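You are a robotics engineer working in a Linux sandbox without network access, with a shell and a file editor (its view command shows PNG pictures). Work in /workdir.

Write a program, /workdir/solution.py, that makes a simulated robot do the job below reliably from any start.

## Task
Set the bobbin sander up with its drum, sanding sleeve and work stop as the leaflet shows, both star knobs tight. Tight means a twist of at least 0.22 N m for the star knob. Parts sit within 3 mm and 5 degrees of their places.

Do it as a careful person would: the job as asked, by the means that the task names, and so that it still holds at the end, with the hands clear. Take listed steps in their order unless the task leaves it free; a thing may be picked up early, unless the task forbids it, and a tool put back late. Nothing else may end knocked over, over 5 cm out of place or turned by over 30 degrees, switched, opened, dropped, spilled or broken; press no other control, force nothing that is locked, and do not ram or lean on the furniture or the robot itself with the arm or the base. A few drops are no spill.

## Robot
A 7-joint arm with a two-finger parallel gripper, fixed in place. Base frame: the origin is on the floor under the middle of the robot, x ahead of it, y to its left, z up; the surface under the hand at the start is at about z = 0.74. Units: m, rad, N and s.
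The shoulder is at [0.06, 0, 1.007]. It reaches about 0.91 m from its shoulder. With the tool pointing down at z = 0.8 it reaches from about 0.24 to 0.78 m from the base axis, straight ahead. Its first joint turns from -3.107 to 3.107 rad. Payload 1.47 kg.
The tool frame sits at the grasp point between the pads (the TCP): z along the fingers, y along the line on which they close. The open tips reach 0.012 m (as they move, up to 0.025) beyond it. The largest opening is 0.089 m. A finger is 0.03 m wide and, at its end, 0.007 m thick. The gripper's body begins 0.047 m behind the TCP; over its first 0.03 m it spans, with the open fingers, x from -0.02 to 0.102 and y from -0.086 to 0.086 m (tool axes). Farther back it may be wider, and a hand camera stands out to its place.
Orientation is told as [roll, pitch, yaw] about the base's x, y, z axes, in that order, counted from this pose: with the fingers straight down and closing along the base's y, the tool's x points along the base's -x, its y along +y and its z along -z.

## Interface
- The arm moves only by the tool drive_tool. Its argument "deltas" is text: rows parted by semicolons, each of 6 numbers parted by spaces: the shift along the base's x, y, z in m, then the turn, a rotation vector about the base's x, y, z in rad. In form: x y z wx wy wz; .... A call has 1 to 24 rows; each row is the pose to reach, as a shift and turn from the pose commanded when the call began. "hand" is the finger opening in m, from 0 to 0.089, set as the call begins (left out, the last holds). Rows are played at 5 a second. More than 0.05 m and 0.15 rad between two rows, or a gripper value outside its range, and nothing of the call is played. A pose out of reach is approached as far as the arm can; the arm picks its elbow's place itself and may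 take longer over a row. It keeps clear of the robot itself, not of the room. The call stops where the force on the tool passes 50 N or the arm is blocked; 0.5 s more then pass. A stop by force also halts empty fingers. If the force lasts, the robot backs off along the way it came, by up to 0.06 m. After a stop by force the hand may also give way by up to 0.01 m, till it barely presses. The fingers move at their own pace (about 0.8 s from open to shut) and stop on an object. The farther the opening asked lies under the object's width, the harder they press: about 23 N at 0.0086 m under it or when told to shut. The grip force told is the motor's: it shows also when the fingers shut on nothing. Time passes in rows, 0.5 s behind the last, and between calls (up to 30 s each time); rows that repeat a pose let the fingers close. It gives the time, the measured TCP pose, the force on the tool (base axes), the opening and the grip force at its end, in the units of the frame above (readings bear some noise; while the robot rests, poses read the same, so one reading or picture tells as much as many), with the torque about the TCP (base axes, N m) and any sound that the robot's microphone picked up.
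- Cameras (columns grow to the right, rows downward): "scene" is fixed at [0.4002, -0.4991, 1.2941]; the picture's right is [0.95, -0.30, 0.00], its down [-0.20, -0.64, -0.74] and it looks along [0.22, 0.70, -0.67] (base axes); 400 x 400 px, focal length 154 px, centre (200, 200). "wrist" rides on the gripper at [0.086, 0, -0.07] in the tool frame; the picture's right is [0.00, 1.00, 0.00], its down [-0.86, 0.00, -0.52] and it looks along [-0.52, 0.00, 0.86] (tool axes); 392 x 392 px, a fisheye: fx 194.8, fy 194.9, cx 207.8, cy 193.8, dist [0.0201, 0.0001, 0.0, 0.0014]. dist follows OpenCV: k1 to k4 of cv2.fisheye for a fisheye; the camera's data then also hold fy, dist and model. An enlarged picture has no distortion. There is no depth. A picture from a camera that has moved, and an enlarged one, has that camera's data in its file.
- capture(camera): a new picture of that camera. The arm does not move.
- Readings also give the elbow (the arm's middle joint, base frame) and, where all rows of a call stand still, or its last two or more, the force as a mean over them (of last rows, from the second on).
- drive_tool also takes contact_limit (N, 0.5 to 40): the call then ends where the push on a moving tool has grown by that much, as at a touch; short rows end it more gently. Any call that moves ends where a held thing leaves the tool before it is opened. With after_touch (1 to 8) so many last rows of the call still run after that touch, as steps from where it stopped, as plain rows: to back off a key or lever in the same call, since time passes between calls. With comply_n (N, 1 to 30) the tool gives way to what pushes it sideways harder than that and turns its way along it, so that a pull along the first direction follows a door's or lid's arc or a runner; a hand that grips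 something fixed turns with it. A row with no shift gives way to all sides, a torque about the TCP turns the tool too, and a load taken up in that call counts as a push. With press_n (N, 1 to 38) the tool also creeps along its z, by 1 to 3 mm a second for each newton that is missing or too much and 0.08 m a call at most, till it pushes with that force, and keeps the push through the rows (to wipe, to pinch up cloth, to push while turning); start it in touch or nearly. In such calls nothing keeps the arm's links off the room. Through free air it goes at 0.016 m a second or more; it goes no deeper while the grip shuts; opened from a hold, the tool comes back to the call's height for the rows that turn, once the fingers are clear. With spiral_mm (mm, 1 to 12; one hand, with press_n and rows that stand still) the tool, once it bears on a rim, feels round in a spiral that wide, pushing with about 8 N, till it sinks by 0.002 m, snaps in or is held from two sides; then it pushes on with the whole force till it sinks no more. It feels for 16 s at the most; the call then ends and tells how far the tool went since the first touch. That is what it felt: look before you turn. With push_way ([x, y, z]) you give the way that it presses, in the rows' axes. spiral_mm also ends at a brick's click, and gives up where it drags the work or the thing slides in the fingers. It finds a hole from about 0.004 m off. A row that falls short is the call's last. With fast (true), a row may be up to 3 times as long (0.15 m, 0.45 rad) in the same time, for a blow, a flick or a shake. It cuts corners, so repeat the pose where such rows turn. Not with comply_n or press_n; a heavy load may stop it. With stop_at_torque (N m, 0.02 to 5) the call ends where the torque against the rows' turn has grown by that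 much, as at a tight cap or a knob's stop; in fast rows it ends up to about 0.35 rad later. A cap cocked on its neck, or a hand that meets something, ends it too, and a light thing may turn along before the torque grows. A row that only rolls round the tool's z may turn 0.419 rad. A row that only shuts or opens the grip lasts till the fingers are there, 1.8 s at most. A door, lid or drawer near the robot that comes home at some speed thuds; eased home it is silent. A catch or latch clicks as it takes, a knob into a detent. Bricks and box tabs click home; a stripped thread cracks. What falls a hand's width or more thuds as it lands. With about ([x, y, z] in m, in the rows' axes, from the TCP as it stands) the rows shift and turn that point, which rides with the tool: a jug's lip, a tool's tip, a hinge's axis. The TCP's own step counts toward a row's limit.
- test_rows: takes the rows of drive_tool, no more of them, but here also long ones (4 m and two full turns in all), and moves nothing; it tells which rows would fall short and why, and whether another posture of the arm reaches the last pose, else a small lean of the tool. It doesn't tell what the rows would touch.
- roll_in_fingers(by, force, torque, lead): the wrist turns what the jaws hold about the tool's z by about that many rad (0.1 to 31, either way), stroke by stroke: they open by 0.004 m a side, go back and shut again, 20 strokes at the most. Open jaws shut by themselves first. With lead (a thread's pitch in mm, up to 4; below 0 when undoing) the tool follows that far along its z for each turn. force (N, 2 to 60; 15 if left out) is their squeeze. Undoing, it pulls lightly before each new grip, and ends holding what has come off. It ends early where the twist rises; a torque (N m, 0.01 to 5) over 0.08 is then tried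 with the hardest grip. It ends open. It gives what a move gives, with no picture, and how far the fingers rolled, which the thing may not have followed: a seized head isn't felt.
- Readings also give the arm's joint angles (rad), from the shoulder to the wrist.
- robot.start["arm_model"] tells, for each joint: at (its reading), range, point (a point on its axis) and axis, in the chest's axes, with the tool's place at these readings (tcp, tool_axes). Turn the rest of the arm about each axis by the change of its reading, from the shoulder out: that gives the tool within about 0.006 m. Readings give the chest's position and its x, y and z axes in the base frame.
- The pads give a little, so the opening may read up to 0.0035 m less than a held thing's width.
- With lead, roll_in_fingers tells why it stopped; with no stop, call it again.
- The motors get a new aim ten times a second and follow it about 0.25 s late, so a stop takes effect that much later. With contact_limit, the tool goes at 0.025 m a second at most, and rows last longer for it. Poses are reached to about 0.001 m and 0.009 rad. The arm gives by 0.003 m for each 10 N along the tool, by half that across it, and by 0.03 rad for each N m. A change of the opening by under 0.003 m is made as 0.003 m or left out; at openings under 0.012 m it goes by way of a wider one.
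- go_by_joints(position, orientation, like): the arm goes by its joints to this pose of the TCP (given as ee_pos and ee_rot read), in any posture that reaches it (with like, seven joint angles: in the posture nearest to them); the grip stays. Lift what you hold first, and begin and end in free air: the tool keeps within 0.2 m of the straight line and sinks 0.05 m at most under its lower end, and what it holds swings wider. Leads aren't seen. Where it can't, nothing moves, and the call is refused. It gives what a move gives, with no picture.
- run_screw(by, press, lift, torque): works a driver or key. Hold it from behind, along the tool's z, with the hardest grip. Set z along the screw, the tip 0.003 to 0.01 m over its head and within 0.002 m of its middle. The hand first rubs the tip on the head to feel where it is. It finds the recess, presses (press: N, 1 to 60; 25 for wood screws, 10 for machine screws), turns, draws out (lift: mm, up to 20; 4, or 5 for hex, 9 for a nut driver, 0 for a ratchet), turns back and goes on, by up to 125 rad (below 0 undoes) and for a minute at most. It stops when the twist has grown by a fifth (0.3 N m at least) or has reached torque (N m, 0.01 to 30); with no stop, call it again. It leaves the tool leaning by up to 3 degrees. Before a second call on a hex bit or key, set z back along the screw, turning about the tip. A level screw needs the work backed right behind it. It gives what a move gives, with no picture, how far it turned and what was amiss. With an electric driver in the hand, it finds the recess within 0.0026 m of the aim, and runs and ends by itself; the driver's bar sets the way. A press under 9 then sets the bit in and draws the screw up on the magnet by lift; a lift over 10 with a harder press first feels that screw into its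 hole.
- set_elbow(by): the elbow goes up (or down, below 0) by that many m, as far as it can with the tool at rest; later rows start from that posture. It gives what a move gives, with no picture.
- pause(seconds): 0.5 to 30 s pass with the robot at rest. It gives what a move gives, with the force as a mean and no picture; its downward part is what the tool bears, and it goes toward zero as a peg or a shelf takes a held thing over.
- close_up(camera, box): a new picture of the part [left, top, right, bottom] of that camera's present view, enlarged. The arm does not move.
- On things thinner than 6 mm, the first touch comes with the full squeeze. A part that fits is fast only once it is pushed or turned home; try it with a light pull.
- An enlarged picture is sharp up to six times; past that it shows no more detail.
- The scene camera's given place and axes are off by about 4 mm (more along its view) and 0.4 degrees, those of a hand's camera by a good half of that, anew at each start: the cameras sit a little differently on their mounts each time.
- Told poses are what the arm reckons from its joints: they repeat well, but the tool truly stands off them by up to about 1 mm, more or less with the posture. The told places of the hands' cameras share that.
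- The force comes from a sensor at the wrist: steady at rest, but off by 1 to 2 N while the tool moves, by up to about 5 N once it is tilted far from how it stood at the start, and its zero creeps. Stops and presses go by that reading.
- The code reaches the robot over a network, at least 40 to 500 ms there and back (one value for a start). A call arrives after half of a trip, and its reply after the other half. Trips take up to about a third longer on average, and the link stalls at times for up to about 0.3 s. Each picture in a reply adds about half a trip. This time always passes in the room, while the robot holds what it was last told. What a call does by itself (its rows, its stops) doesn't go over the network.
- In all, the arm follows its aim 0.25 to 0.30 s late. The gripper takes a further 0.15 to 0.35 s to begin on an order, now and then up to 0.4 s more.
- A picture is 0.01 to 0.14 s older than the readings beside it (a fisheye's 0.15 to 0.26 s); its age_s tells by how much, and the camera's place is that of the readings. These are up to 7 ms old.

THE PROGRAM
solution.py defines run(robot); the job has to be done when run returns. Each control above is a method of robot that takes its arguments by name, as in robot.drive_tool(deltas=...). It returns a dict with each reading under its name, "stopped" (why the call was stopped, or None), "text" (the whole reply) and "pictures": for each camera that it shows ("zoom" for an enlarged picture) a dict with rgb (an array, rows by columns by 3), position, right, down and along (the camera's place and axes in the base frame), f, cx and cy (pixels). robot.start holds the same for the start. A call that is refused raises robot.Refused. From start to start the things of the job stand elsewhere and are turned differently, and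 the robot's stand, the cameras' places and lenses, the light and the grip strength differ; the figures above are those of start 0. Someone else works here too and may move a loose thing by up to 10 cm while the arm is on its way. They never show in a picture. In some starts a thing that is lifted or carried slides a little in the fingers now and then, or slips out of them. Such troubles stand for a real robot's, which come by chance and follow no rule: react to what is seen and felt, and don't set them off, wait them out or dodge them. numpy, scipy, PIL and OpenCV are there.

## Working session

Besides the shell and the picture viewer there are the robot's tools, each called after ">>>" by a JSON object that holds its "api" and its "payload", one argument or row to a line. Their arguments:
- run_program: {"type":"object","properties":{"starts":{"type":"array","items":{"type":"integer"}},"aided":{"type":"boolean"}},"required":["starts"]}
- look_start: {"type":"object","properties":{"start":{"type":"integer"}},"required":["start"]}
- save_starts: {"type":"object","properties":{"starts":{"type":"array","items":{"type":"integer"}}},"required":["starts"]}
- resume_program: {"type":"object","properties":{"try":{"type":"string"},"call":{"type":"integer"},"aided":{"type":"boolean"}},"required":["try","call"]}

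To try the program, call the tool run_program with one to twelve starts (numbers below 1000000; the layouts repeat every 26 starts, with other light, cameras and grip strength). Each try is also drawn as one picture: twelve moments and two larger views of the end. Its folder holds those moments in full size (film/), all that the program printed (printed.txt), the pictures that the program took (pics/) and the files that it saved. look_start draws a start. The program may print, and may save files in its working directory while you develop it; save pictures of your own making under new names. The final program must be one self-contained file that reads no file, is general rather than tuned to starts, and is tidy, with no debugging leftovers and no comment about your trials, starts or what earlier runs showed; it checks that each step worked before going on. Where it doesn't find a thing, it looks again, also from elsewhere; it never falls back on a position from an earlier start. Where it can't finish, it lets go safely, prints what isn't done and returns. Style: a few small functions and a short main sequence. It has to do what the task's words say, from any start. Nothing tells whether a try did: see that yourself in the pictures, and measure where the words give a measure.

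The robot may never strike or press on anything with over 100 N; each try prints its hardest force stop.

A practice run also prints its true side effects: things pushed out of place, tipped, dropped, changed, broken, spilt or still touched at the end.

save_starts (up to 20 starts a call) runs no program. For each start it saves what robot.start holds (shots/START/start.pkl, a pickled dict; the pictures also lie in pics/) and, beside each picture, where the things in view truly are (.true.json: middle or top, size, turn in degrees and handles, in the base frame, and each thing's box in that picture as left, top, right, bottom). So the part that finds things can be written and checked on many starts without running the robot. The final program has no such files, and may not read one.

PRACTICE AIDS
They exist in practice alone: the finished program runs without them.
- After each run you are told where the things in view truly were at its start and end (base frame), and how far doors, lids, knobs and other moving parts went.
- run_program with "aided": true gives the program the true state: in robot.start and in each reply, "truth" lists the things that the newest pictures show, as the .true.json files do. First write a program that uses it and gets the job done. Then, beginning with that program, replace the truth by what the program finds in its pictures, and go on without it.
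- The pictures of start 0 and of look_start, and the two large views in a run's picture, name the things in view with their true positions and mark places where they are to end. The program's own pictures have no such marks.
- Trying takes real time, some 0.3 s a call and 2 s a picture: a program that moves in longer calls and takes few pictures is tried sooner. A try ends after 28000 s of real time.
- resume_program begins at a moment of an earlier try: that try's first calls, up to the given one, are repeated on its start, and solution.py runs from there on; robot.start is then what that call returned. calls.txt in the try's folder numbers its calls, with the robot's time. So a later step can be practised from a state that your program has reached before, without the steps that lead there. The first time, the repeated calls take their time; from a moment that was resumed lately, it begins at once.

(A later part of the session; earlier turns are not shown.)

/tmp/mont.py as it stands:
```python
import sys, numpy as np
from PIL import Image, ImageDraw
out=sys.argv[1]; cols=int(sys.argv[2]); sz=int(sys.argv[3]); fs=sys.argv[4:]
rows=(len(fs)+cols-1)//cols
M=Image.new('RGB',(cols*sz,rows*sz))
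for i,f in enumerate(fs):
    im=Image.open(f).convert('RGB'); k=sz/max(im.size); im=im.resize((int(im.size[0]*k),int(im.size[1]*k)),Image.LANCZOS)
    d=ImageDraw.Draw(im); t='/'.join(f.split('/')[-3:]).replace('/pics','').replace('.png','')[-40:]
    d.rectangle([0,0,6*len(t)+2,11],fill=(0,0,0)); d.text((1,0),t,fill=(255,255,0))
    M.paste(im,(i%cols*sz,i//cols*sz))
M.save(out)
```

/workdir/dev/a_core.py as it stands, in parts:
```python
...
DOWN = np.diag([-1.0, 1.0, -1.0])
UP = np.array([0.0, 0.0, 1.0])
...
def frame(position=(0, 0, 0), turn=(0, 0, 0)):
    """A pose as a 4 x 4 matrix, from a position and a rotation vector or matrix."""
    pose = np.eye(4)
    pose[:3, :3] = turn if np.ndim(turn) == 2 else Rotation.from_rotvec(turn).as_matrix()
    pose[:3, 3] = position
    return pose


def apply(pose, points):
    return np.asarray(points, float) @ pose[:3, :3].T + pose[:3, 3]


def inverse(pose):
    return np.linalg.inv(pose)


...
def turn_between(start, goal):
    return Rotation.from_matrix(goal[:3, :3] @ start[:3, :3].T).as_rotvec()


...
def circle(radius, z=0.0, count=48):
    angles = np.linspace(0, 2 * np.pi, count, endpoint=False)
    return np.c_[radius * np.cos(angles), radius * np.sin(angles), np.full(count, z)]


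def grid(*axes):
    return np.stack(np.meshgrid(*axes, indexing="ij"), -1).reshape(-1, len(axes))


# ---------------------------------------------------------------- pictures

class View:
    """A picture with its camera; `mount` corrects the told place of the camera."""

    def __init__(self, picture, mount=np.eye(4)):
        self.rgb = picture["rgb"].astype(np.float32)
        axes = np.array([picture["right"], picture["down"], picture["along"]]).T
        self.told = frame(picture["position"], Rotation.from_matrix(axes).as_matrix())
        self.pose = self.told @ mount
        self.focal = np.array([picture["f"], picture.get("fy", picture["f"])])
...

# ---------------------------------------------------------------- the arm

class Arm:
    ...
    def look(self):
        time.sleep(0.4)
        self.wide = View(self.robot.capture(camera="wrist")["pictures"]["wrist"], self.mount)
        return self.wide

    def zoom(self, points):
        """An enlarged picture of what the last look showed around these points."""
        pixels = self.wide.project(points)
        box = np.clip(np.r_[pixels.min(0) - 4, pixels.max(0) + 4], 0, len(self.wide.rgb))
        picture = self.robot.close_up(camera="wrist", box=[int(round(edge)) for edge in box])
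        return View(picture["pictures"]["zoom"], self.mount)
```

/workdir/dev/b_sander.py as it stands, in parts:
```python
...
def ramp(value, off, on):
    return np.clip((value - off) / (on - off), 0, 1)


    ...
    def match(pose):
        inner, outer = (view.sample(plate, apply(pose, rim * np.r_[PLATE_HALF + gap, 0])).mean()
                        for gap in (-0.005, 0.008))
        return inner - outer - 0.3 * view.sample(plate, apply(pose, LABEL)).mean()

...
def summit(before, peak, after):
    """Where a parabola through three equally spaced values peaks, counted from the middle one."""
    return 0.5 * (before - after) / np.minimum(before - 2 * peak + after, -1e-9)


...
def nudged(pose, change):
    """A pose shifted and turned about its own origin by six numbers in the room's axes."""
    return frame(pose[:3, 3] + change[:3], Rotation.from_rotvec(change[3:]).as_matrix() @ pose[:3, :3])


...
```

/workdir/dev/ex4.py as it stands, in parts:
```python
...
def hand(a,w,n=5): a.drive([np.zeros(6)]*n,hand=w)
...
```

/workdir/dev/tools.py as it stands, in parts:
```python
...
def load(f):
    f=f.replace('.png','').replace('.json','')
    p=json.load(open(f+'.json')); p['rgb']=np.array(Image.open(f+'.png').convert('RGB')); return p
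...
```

```bash
cd /workdir/runs/007_start0; cat > /tmp/inhand.py <<'E'
import pickle,glob,sys
exec(open('/workdir/dev/a_core.py').read())
np.set_printoptions(precision=1,suppress=True,linewidth=200)
last=None
for f in sorted(glob.glob('pic*.pkl')):
    d=pickle.load(open(f,'rb')); r=d['reading']
    if r['t']==last: continue
    last=r['t']
    T=frame(r['ee_pos'],Rotation.from_euler('xyz',r['ee_rot']).as_matrix()@DOWN)
    for t in d['truth'] or []:
        q=apply(inverse(T),t['centre'])
        if np.linalg.norm(q)<0.06 and abs(q[0])<0.02: print(f[3:6],t['name'],t['centre'],'tilt',t['tilt'],'yaw',t['yaw'],q*1000,r['grip_width'])
E
python3 /tmp/inhand.py | head -32; ls pics/*zoom.png | tr '\n' ' ' | sed 's/pics\///g; s/_zoom.png//g'; python3 /tmp/mont.py /tmp/a.png 5 360 $(ls pics/*zoom.png | sed -n 1,20p)
```

```text
023 drum washer [0.473, 0.403, 0.765] tilt 0 yaw -76.0 [-8.5 -0.3 15.6] 0.0701
026 drum washer [0.473, 0.403, 0.765] tilt 0 yaw -76.0 [-8.5 -0.3 15.6] 0.0536
039 drum washer [0.553, 0.11, 0.879] tilt 0 yaw -114.0 [-10.5  -0.   15.5] 0.0533
043 drum washer [0.554, 0.11, 0.852] tilt 0 yaw -114.0 [-10.4  -0.1  15.3] 0.0533
061 throat ring [0.578, 0.384, 0.766] tilt 0 yaw -76.0 [-10.9  38.1  24.1] 0.0344
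064 throat ring [0.575, 0.383, 0.766] tilt 1 yaw -79.0 [-13.   37.1  22.1] 0.0177
077 throat ring [0.553, 0.11, 0.885] tilt 0 yaw -103.0 [-12.4  37.3  21.7] 0.0177
084 throat ring [0.552, 0.11, 0.78] tilt 1 yaw -103.0 [-12.7  36.9  21.9] 0.0177
088 throat ring [0.552, 0.109, 0.77] tilt 1 yaw -103.0 [-13.2  37.4  22.7] 0.0177
108 rubber drum [0.727, -0.179, 0.785] tilt 0 yaw 9.0 [-0.5  0.3 39.2] 0.0797
111 rubber drum [0.727, -0.179, 0.785] tilt 0 yaw 9.0 [-0.5 -0.1 39.5] 0.0456
125 rubber drum [0.554, 0.109, 0.92] tilt 1 yaw 37.0 [-1.   0.4 40.1] 0.0456
129 rubber drum [0.555, 0.11, 0.801] tilt 1 yaw 37.0 [-0.6 -0.  39.2] 0.0477
147 sanding sleeve [0.584, -0.315, 0.785] tilt 0 yaw -165.0 [-0.4 -0.  40.3] 0.0803
150 sanding sleeve [0.584, -0.315, 0.785] tilt 0 yaw -165.0 [-0.5 -0.  40.5] 0.0527
164 sanding sleeve [0.554, 0.109, 0.918] tilt 1 yaw -114.0 [-1.7 -0.1 41.2] 0.0524
168 sanding sleeve [0.554, 0.11, 0.848] tilt 1 yaw -113.0 [-1.6 -0.3 40.3] 0.0524
186 drum washer [0.495, 0.317, 0.765] tilt 0 yaw -76.0 [-8.6 -0.2 15.2] 0.0698
189 drum washer [0.494, 0.317, 0.765] tilt 0 yaw -76.0 [-8.7 -0.3 15.1] 0.0527
202 drum washer [0.553, 0.109, 0.88] tilt 1 yaw -95.0 [-10.    0.4  14.8] 0.0524
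206 drum washer [0.553, 0.11, 0.866] tilt 1 yaw -95.0 [-10.3  -0.4  14.5] 0.0524
224 star knob [0.384, -0.321, 0.753] tilt 0 yaw -101.0 [ 0.2 -0.  18.5] 0.0601
227 star knob [0.384, -0.321, 0.754] tilt 0 yaw -101.0 [ 0.4 -0.1 17.4] 0.0347
240 drum washer [0.552, 0.109, 0.86] tilt 2 yaw -94.0 [-2.6  0.  48.1] 0.0347
240 star knob [0.555, 0.11, 0.89] tilt 0 yaw -47.0 [ 0.4 -0.2 18.1] 0.0347
244 drum washer [0.552, 0.109, 0.86] tilt 2 yaw -94.0 [-3.1  0.5 38.5] 0.0347
244 star knob [0.556, 0.11, 0.881] tilt 1 yaw -47.0 [ 1.   0.3 17.5] 0.0347
247 drum washer [0.555, 0.111, 0.849] tilt 0 yaw -94.0 [-1.6  0.5 47.1] 0.0524
247 star knob [0.555, 0.11, 0.87] tilt 0 yaw -28.0 [-0.8 -0.5 26.1] 0.0524
249 drum washer [0.555, 0.111, 0.849] tilt 0 yaw -94.0 [-0.6  0.7 45.4] 0.0536
249 star knob [0.555, 0.11, 0.867] tilt 0 yaw 151.0 [ 0.  -0.2 27.4] 0.0536
251 drum washer [0.555, 0.111, 0.849] tilt 0 yaw -94.0 [ 1.  -0.7 44.4] 0.0536
023 029 033 034 048 052 056 063 074 077 078 093 101 106 107 112 119 129 133 134 148 152 156 163 173 176 177 192 195 199 206 216 219 220 233 236 241 247 257 260 261 274 277 293 
```

View /tmp/a.png

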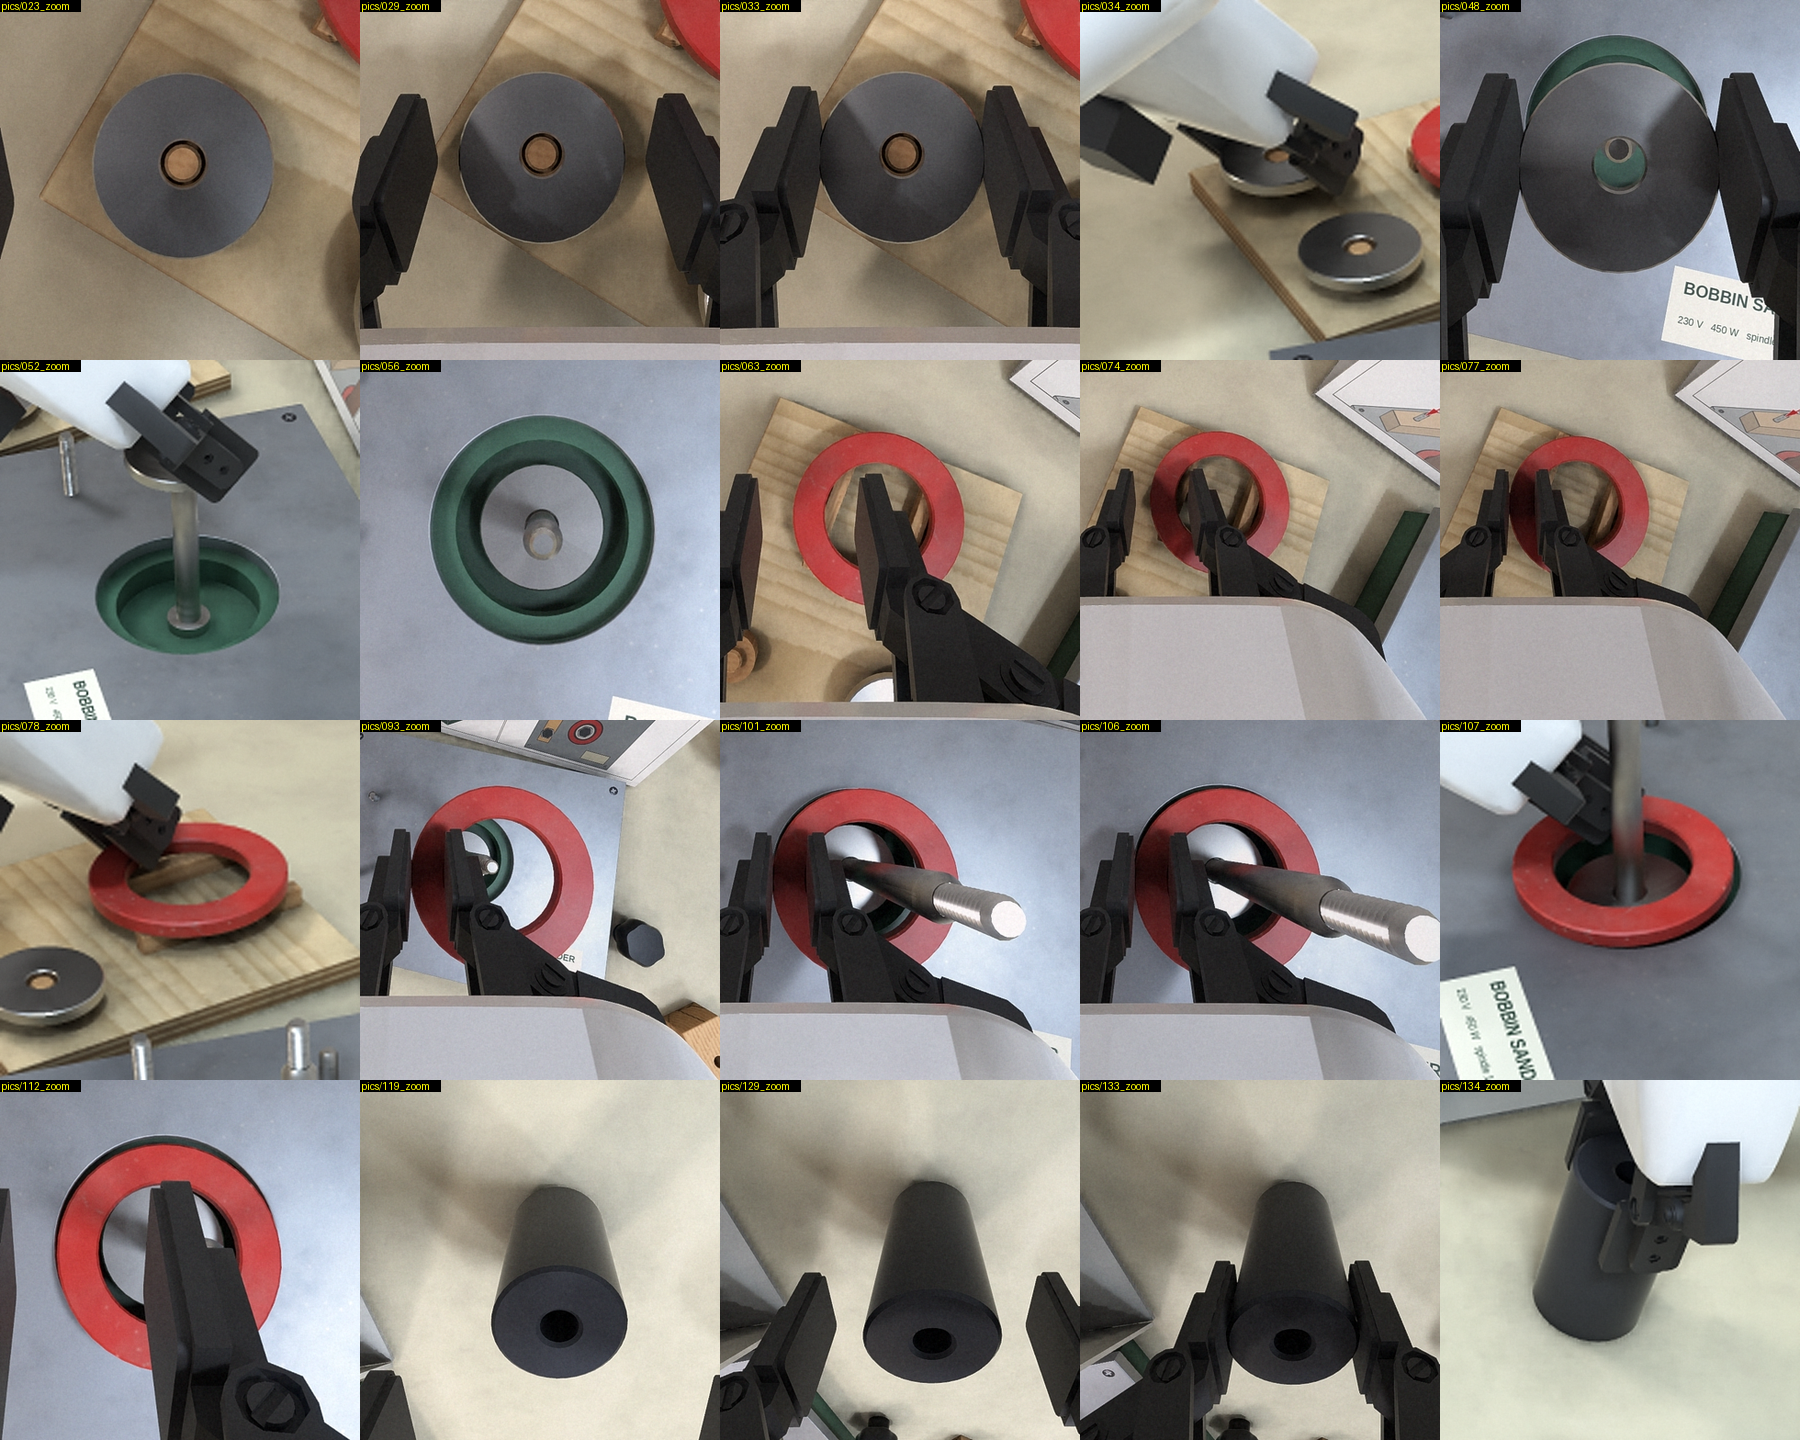

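```bash
cd /workdir/runs/007_start0; python3 /tmp/mont.py /tmp/a.png 4 392 $(for n in 148 192 199 236 247 260 261 274 277 293; do echo pics/${n}_zoom.png; done) ../006_start0/pics/$(ls ../006_start0/pics | grep wrist.png | sed -n 2p) ../006_start1/pics/$(ls ../006_start1/pics | grep wrist.png | tail -2 | head -1); python3 -c "
import pickle,glob
for f in sorted(glob.glob('pic*.pkl')):
    t=[t for t in pickle.load(open(f,'rb'))['truth'] if t['name']=='leaflet']
    if t: print(t); break
"
```

```text
[{'name': 'leaflet', 'centre': [0.781, 0.144, 0.873], 'size': [0.42, 0.193, 0.265], 'yaw': -94.0, 'tilt': 0, 'foot_top_z': [0.74, 1.005]}]
```

View /tmp/a.png

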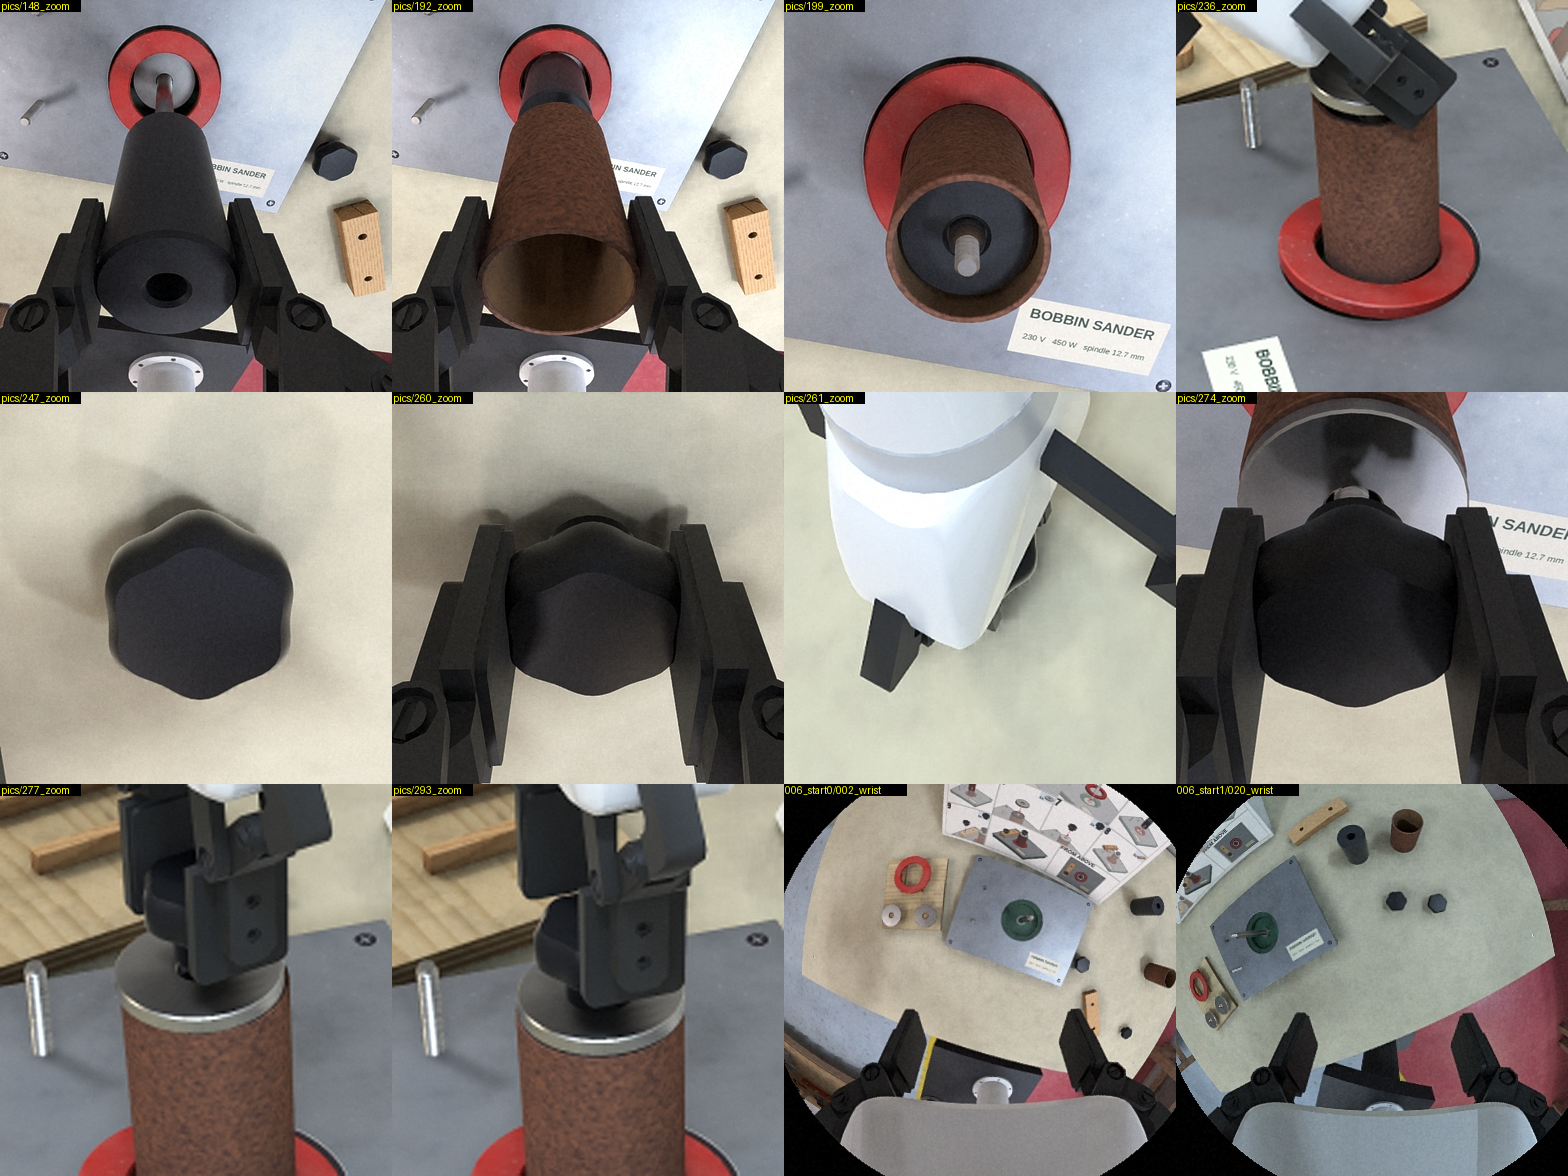

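```bash
cd /workdir/dev; python3 - <<'E'
s=open('a_core.py').read()
old=s[s.index('class View:'):s.index('# ---------------------------------------------------------------- the arm')]
new='''def lookup(image, pixels):
    """The values of an image at pixel positions of any shape; 0 outside it."""
    count = pixels.size // 2
    flat = np.zeros((-(-count // 4096) * 4096, 2), np.float32)
    flat[:count] = pixels.reshape(-1, 2) - 0.5
    values = cv2.remap(image, flat.reshape(-1, 4096, 2), None, cv2.INTER_LINEAR)
    return values.reshape(len(flat), -1)[:count].reshape(pixels.shape[:-1] + image.shape[2:])


class View:
    """A picture with its camera and the hand's place in it; `mount` corrects the camera's told place."""

    def __init__(self, picture, mount, hand, width):
        self.rgb = picture["rgb"].astype(np.float32)
        axes = np.array([picture["right"], picture["down"], picture["along"]]).T
        self.told = frame(picture["position"], Rotation.from_matrix(axes).as_matrix())
        self.pose = self.told @ mount
        self.focal = np.array([picture["f"], picture.get("fy", picture["f"])])
        self.centre = np.array([picture["cx"], picture["cy"]])
        self.dist = picture["dist"] if picture.get("model") == "fisheye" else None
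        self.hand, self.width = hand, width

    @property
    def eye(self):
        return self.pose[:3, 3]

    def project(self, points):
        local = (np.asarray(points, float) - self.eye) @ self.pose[:3, :3]
        if self.dist is None:
            return local[..., :2] / np.maximum(local[..., 2:], 1e-4) * self.focal + self.centre
        across = np.hypot(local[..., 0], local[..., 1]) + 1e-12
        angle = np.arctan2(across, local[..., 2])
        bent = angle * np.polyval([*self.dist[::-1], 1], angle ** 2)
        return local[..., :2] * (bent / across)[..., None] * self.focal + self.centre

    def sample(self, image, points):
        return lookup(image, self.project(points))

    def shows(self, points):
        """Which points lie in the picture and clear of the hand's outline."""
        pixels = self.project(points)
        clear = np.all((pixels > 3) & (pixels < len(self.rgb) - 3), axis=-1)
        if self.dist is not None:
            clear &= np.linalg.norm(pixels - self.centre, axis=-1) < 1.05 * self.focal[0]
        eye = apply(inverse(self.hand), self.eye)
        rays = apply(inverse(self.hand), points) - eye + 1e-12
        for low, high in hand_boxes(self.width):
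            near, far = (low - 0.001 - eye) / rays, (high + 0.001 - eye) / rays
            clear &= np.maximum(np.minimum(near, far).max(-1), 0) > np.maximum(near, far).min(-1)
        return clear


'''
s=s.replace(old,new)
s=s.replace('''# ---------------------------------------------------------------- pictures
''','''# ---------------------------------------------------------------- the hand's shape, in tool axes

def tip_reach(width):
    """How far the pads reach beyond the TCP; they swing forward on their links as they close."""
    return np.sqrt(0.055 ** 2 - (width / 2 - 0.009) ** 2) - 0.03


def hand_boxes(width):
    """The fingers and the gripper's body as boxes, each given by two corners."""
    tip, half = tip_reach(width), width / 2
    finger = np.array([[[-0.016, half, tip - 0.041], [0.016, half + 0.007, tip]],
                       [[-0.009, half + 0.006, tip - 0.05], [0.009, half + 0.014, tip - 0.007]],
                       [[-0.014, half - 0.001, tip - 0.056], [0.014, half + 0.018, tip - 0.038]],
                       [[-0.014, 0.6 * half + 0.002, -0.06], [0.014, half + 0.018, tip - 0.056]],
                       [[-0.007, half, -0.085], [0.007, 0.06 + 0.3 * width, tip - 0.055]]])
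    body = [[[-0.025, -0.053, -0.08], [0.025, 0.053, -0.047]], [[-0.036, -0.053, -0.15], [0.036, 0.053, -0.08]]]
    return np.concatenate([finger, np.sort(finger * (1, -1, 1), axis=1), body])


# ---------------------------------------------------------------- pictures
''')
s=s.replace('''        self.wide = View(self.robot.capture(camera="wrist")["pictures"]["wrist"], self.mount)
''','''        picture = self.robot.capture(camera="wrist")["pictures"]["wrist"]
        self.wide = View(picture, self.mount, self.pose, self.width)
''')
s=s.replace('''        return View(picture["pictures"]["zoom"], self.mount)''','''        return View(picture["pictures"]["zoom"], self.mount, self.pose, self.width)''')
open('a_core.py','w').write(s)
E
cat > c_parts.py <<'E'
# ---------------------------------------------------------------- the parts
# A part's frame lies at its middle, with z up as it is fitted.

class Part:
    """A part's look: convex `pieces` give its outline, and `rims` are the edges within its two end faces."""

    def __init__(self, name, colour, pieces, rims, period=None):
        self.name, self.colour, self.pieces, self.rims = name, colour, pieces, rims
        self.period = period
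        self.points = np.concatenate(pieces)
        self.half = np.abs(self.points).max(0)


def turned(radius, half, chamfer):
    """The edges of a chamfered cylinder."""
    return np.concatenate([circle(radius - inset, side * (half - chamfer + inset), 72)
                           for inset in (0, chamfer) for side in (-1, 1)])


def both_faces(radius, half, shift=(0, 0, 0)):
    return [circle(radius, side * half) + shift for side in (-1, 1)]


def star(scale, z):
    """The six-lobed outline of a knob's head."""
    points = circle(1.0, 0.0, 72)
    radius = 0.0188 + 0.0016 * np.cos(6 * np.arctan2(points[:, 1], points[:, 0]))
    return points * (scale * radius)[:, None] + z * UP


def oblong(half_x, half_y, z):
    corners = np.array([[-1, -1], [1, -1], [1, 1], [-1, 1]]) * (half_x, half_y)
    return np.c_[corners, np.full(4, z)]


HOLE_SPACING = 0.076
WASHER = Part("washer", "steel", [turned(0.027, 0.003, 0.0006)], both_faces(0.0076, 0.003))
RING = Part("throat ring", "red", [turned(0.046, 0.004, 0.0006)], both_faces(0.029, 0.004))
DRUM = Part("rubber drum", "black", [turned(0.024, 0.045, 0.0015)], both_faces(0.007, 0.0438))
SLEEVE = Part("sanding sleeve", "brown", [turned(0.027, 0.0448, 0.0)], both_faces(0.025, 0.0448))
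KNOB = Part("star knob", "black",
            [np.r_[star(0.91, 0.0135), star(1, 0.011), star(1, 0.002), star(0.88, -0.001)],
             np.r_[circle(0.0105, -0.0135), circle(0.0105, -0.001)]], [], np.pi / 3)
STOP = Part("work stop", "wood", [np.r_[oblong(0.07, 0.019, -0.011), oblong(0.07, 0.019, 0.011)]],
            both_faces(0.0045, 0.011, (HOLE_SPACING / 2, 0, 0)) + both_faces(0.0045, 0.011, (-HOLE_SPACING / 2, 0, 0)),
            np.pi)


# ---------------------------------------------------------------- fitting a part to a picture

def along_polygon(view, pose, corners, spacing):
    """Points about `spacing` pixels apart on a closed polygon, and its outward normals in the picture."""
    closed = np.r_[corners, corners[:1]]
    run = np.r_[0, np.cumsum(np.linalg.norm(np.diff(view.project(apply(pose, closed)), axis=0), axis=1))]
    marks = np.linspace(0, run[-1], int(np.clip(run[-1] / spacing, 8, 160)), endpoint=False)
    points, ahead = (np.stack([np.interp(at, run, axis) for axis in closed.T], 1) for at in (marks, marks + 0.2))
    way = view.project(apply(pose, ahead)) - view.project(apply(pose, points))
    return points, np.c_[way[:, 1], -way[:, 0]] / (np.linalg.norm(way, axis=1, keepdims=True) + 1e-12)


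def contour(view, part, pose):
    """The edges that a part in this pose would show: points in its frame, and normals in the picture."""
    spacing = 2 if view.dist is not None else 4
    flat = [view.project(apply(pose, piece)).astype(np.float32) for piece in part.pieces]
    orders = [cv2.convexHull(pixels, returnPoints=False)[:, 0] for pixels in flat]
    curves = []
    for index, piece in enumerate(part.pieces):
        points, normals = along_polygon(view, pose, piece[orders[index]], spacing)
        keep = np.ones(len(points), bool)
        for other in set(range(len(flat))) - {index}:
            keep &= [cv2.pointPolygonTest(flat[other][orders[other]], tuple(pixel), True) < -1
                     for pixel in view.project(apply(pose, points))]
        curves.append((points[keep], normals[keep]))
    eye = apply(inverse(pose), view.eye)
    curves += [along_polygon(view, pose, rim, spacing) for rim in part.rims if eye[2] / rim[0, 2] > 1.5]
    points, normals = (np.concatenate(column) for column in zip(*curves))
    keep = view.shows(apply(pose, points))
    return points[keep], normals[keep]


def edge_strength(image, pixels, normals, stride):
    """The colour change across each point, relative to the brightness there."""
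    outer, inner = (lookup(image, pixels + side * stride * normals) for side in (1, -1))
    return np.linalg.norm(outer - inner, axis=-1) / (np.linalg.norm(outer + inner, axis=-1) / 2 + 60)


def nearest_edges(image, pixels, normals, reach):
    """How far along each normal the clearest nearby edge lies, in pixels, and how clear it is from 0 to 1."""
    offsets = np.arange(-reach - 0.5, reach + 0.6, 0.5)
    line = pixels[:, None] + normals[:, None] * offsets[:, None]
    slope = np.linalg.norm(lookup(image, line + normals[:, None]) - lookup(image, line - normals[:, None]), axis=-1)
    peaks = (slope[:, 1:-1] >= slope[:, :-2]) & (slope[:, 1:-1] > slope[:, 2:])
    merit = np.sqrt(slope[:, 1:-1]) * peaks * np.exp(-0.5 * (offsets[1:-1] / reach) ** 2)
    best, row = merit.argmax(1) + 1, np.arange(len(pixels))
    offset = offsets[best] + 0.5 * np.clip(summit(*(slope[row, best + k] for k in (-1, 0, 1))), -1, 1)
    clear = ramp(edge_strength(image, pixels + normals * offset[:, None], normals, 1.5), 0.03, 0.12)
    return offset, clear * peaks.any(1)


def best_match(view, part, poses):
    """Of several nearby poses, the one whose contour lies best on the picture's edges."""
    points, normals = contour(view, part, poses[len(poses) // 2])
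    if len(points) < 10:
        return poses[len(poses) // 2]
    stride = 1.2 if view.dist is not None else 2.5
    image = cv2.GaussianBlur(view.rgb, (0, 0), 0.6 * stride)
    pixels = view.project(np.einsum("kij,nj->kni", poses[:, :3, :3], points) + poses[:, None, :3, 3])
    return poses[np.tanh(edge_strength(image, pixels, normals, stride) / 0.2).mean(1).argmax()]


def refine(view, part, pose, doubt, anchor=None):
    """Fits a pose to the picture's edges. `doubt` tells how far it may be from `anchor`: three shifts and three
    turns in the room's axes. Gives the pose and the share of its contour that lies on edges."""
    anchor = pose if anchor is None else anchor
    image = cv2.GaussianBlur(view.rgb, (0, 0), 0.8)
    for reach in (3, 2, 2, 1.5) if view.dist is not None else (8, 6, 4, 3, 2):
        points, normals = contour(view, part, pose)
        if len(points) < 10:
            return pose, 0.0
        pixels = view.project(apply(pose, points))
        offset, clear = nearest_edges(image, pixels, normals, reach)
        slopes = np.stack([np.sum((view.project(apply(nudged(pose, 1e-5 * axis), points)) - pixels) * normals, 1)
                           for axis in np.eye(6)], 1) / 1e-5
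        strayed = np.r_[pose[:3, 3] - anchor[:3, 3], turn_between(anchor, pose)]
        change = np.zeros(6)
        for _ in range(4):
            weight = 0.3 * clear / (1 + ((offset - slopes @ change) / (0.3 * reach)) ** 2)
            change = np.linalg.solve(slopes.T @ (slopes * weight[:, None]) + np.diag(np.power(doubt, -2.0)),
                                     slopes.T @ (weight * offset) - strayed / np.square(doubt))
        pose = nudged(pose, change)
    return pose, float(np.mean(clear * (np.abs(offset - slopes @ change) < 0.6 * reach)))


E
cat > tl.py <<'E'
import pickle,glob,json,os,re
from PIL import Image, ImageDraw
_src=''.join(open('/workdir/dev/'+f).read() for f in sorted(os.listdir('/workdir/dev')) if re.match(r'[a-y]_.*\.py$',f))
exec(compile(_src,'src','exec'))
np.set_printoptions(precision=2,suppress=True,linewidth=200)
CAMT=None
def loadpic(f):
    p=json.load(open(f[:-4]+'.json')); p['rgb']=np.array(Image.open(f).convert('RGB')); return p
def runviews(d):
    """views of a run in order, with readings and truth"""
    fs=[f for f in sorted(glob.glob(d+'/pics/*.png'),key=lambda f:int(os.path.basename(f).split('_')[0])) if not os.path.basename(f).startswith('000')]
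    ps=sorted(glob.glob(d+'/pic*.pkl'),key=lambda f:int(re.findall(r'(\d+)\.pkl',f)[0])); data=pickle.load(open(d+'/data.pkl','rb')); out={}
    assert len(fs)==len(ps),(len(fs),len(ps))
    for f,p in zip(fs,ps):
        q=pickle.load(open(p,'rb')); r=q['reading']
        H=frame(r['ee_pos'],Rotation.from_euler('xyz',r['ee_rot']).as_matrix()@DOWN)
        v=View(loadpic(f),data['mount'],H,r['grip_width']); v.truth=q['truth']; v.file=f; v.call=int(re.findall(r'(\d+)\.pkl',p)[0])
        out[int(os.path.basename(f).split('_')[0])]=v
    return out,data
NAMES={'drum washer':WASHER,'throat ring':RING,'rubber drum':DRUM,'sanding sleeve':SLEEVE,'star knob':KNOB,'work stop':STOP}
def tpose(t): return frame(t['centre'],np.radians(t['yaw']+(90 if t['name']=='work stop' else 0))*UP)
def draw(v,items,k=2,text=''):
    im=Image.fromarray(v.rgb.astype(np.uint8)).resize((len(v.rgb)*k,)*2,Image.BICUBIC); D=ImageDraw.Draw(im)
    for part,pose,*c in items:
        p,n=contour(v,part,pose)
        for u in v.project(apply(pose,p))*k: D.rectangle([u[0]-.5,u[1]-.5,u[0]+.5,u[1]+.5],fill=c[0] if c else (0,255,0))
    D.text((2,2),text,fill=(255,255,0)); return im
def sheet(ims,cols,f='/tmp/a.png',size=None):
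    if size: ims=[i.resize((size,size),Image.LANCZOS) for i in ims]
    w=ims[0].size[0]; M=Image.new('RGB',(w*cols,w*((len(ims)+cols-1)//cols)))
    for i,im in enumerate(ims): M.paste(im,(i%cols*w,i//cols*w))
    M.save(f)
def tilt(T): return np.degrees(T[:2,2])
E
cat > /tmp/t2.py <<'E'
exec(open('/workdir/dev/tl.py').read())
V,data=runviews('/workdir/runs/007_start0')
ims=[]
for n,name in [(23,'drum washer'),(48,'drum washer'),(63,'throat ring'),(93,'throat ring'),(101,'throat ring'),(119,'rubber drum'),(148,'rubber drum'),(163,'sanding sleeve'),(192,'sanding sleeve'),(247,'star knob'),(260,'star knob'),(274,'star knob')]:
    v=V[n]; t=min([t for t in v.truth if t['name']==name],key=lambda t:np.linalg.norm(t['centre']-v.hand[:3,3])); part=NAMES[name]
    t0=time.time(); P,q=refine(v,part,tpose(t),[.003,.003,.003,.03,.03,.1])
    print(n,name,(P[:3,3]-t['centre'])*1000,tilt(P),t['tilt'],round(q,2),round(time.time()-t0,2))
    ims.append(draw(v,[(part,P)],text=str(n)))
sheet(ims,4,size=490)
E
python3 /tmp/t2.py
```

```text
23 drum washer [ 0.39 -1.38 -5.02] [-0.9  -1.08] 0 0.75 0.02
48 drum washer [ 0.1  -0.79 -1.83] [0.04 0.25] 0 0.94 0.02
63 throat ring [ 0.03 -0.94 -1.84] [-0.42  0.06] 0 0.94 0.02
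93 throat ring [ 0.37 -0.59 -1.97] [-0.22  0.33] 0 0.87 0.01
101 throat ring [ 0.49 -1.05 -1.78] [-0.84  1.08] 1 0.81 0.01
119 rubber drum [-0.63 -0.23 -1.3 ] [-0.09 -0.03] 0 0.91 0.01
148 rubber drum [-2.9  -1.24 -2.64] [1.35 0.19] 1 0.79 0.01
163 sanding sleeve [-0.48  0.12 -2.31] [-0.27  0.16] 0 0.97 0.02
192 sanding sleeve [-1.51 -0.91 -1.56] [-1.41 -0.48] 1 0.94 0.02
247 star knob [ 0.49 -0.82 -0.06] [-0.18  0.39] 0 0.8 0.02
260 star knob [-0.24 -0.53 -1.82] [ 0.37 -0.77] 0 0.68 0.02
274 star knob [ 0.92 -0.34 -0.14] [-0.12  0.11] 0 0.98 0.01
```

View /tmp/a.png

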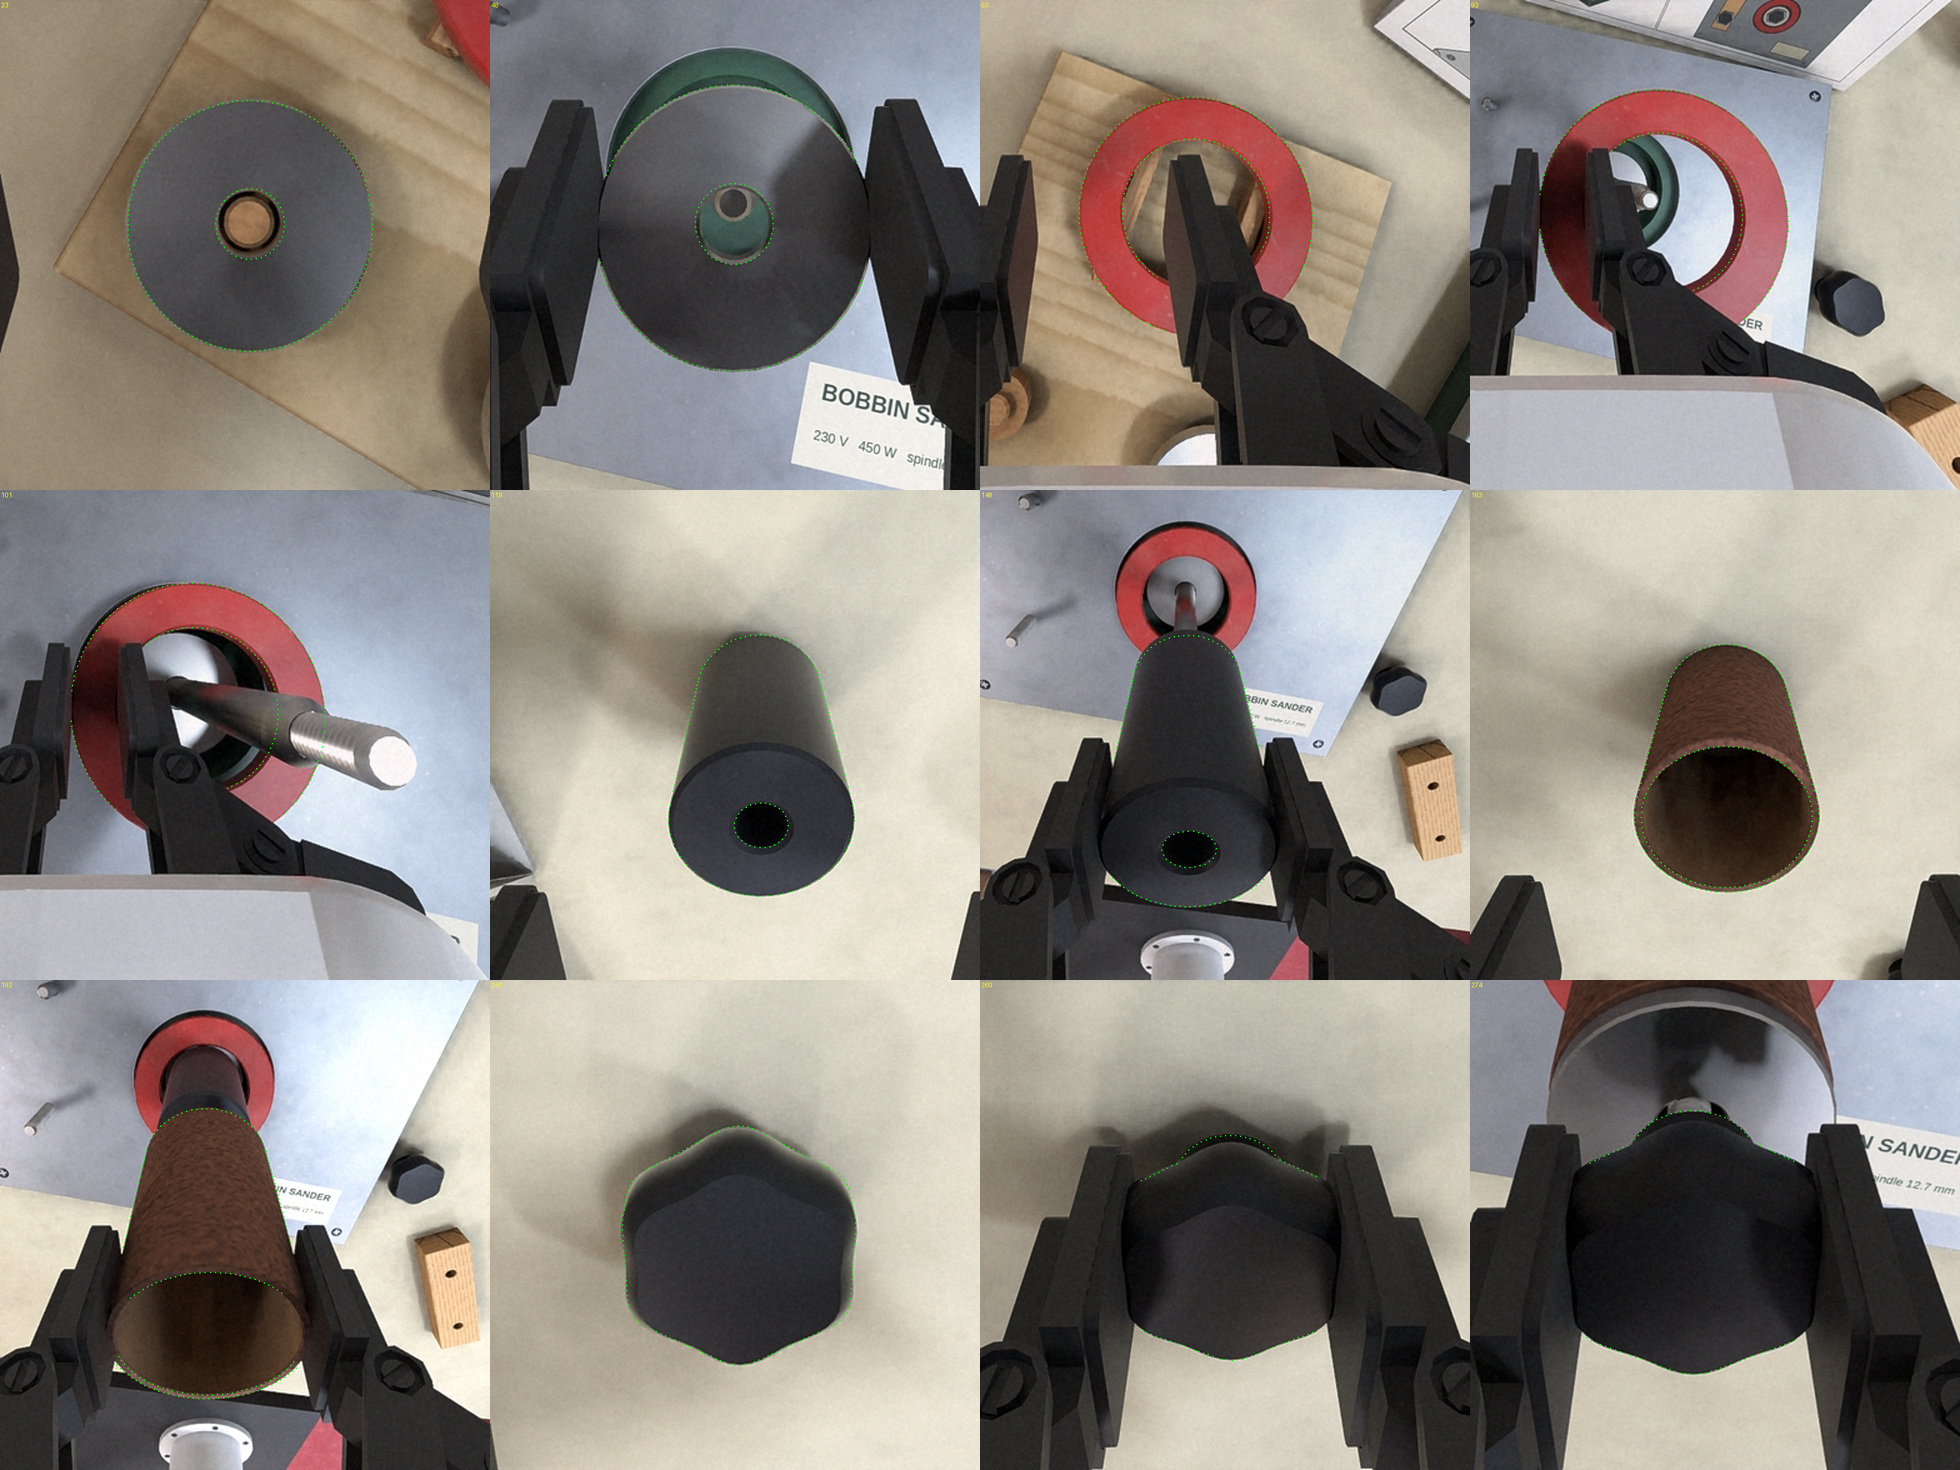

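```bash
cd /workdir/dev; cat > /tmp/t3.py <<'E'
exec(open('/workdir/dev/tl.py').read())
np.set_printoptions(precision=3)
V,data=runviews('/workdir/runs/007_start0')
ks=sorted(V)
# fisheye vs zoom alignment
res=[]
for a,b in zip(ks,ks[1:]):
    w,z=V[a],V[b]
    if w.dist is None or z.dist is not None or np.linalg.norm(w.eye-z.eye)>0.001: continue
    uv=grid(np.arange(40,350,3.),np.arange(40,350,3.)); P=apply(z.told,np.c_[(uv-z.centre)/z.focal,np.ones(len(uv))])
    k=z.focal[0]/195
    z.pose=z.told; w.pose=z.told
    zi=lookup(cv2.GaussianBlur(z.rgb,(0,0),k*0.9),uv).mean(1); pw=w.project(P); wi=cv2.GaussianBlur(w.rgb,(0,0),0.5)
    f=least_squares(lambda x:lookup(wi,pw+x[:2]).mean(1)*x[2]+x[3]-zi,[0.01,0.01,1,0],diff_step=None,jac=lambda x:np.stack([(lookup(wi,pw+x[:2]+d).mean(1)-lookup(wi,pw+x[:2]-d).mean(1))*x[2] for d in ([.5,0],[0,.5])]+[lookup(wi,pw+x[:2]).mean(1),np.ones(len(uv))],1))
    res.append(np.r_[k,f.x[:2],pw.mean(0)])
res=np.array(res); print(res[::3]); print(res.mean(0),res.std(0))
E
python3 /tmp/t3.py
```

```text
[[  3.447  -0.272  -0.092 207.689 244.56 ]
 [  2.592  -0.088  -0.092 208.737 255.83 ]
 [  1.102   0.087   0.053 284.178 263.847]
 [  1.462   0.102   0.123 277.778 252.029]
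 [  2.456  -0.207  -0.157 201.072 174.655]
 [  1.679  -0.137  -0.043 224.414 211.022]
 [  1.512  -0.183  -0.094 196.357 207.097]
 [  3.179  -0.268   0.002 211.043 157.26 ]
 [  2.137  -0.123  -0.094 209.39  257.262]
 [  4.138  -0.167  -0.11  207.182 188.401]
 [  3.257  -0.216  -0.196 213.79  236.194]]
[  2.337  -0.126  -0.063 221.256 229.47 ] [ 0.863  0.115  0.08  28.722 30.276]
```

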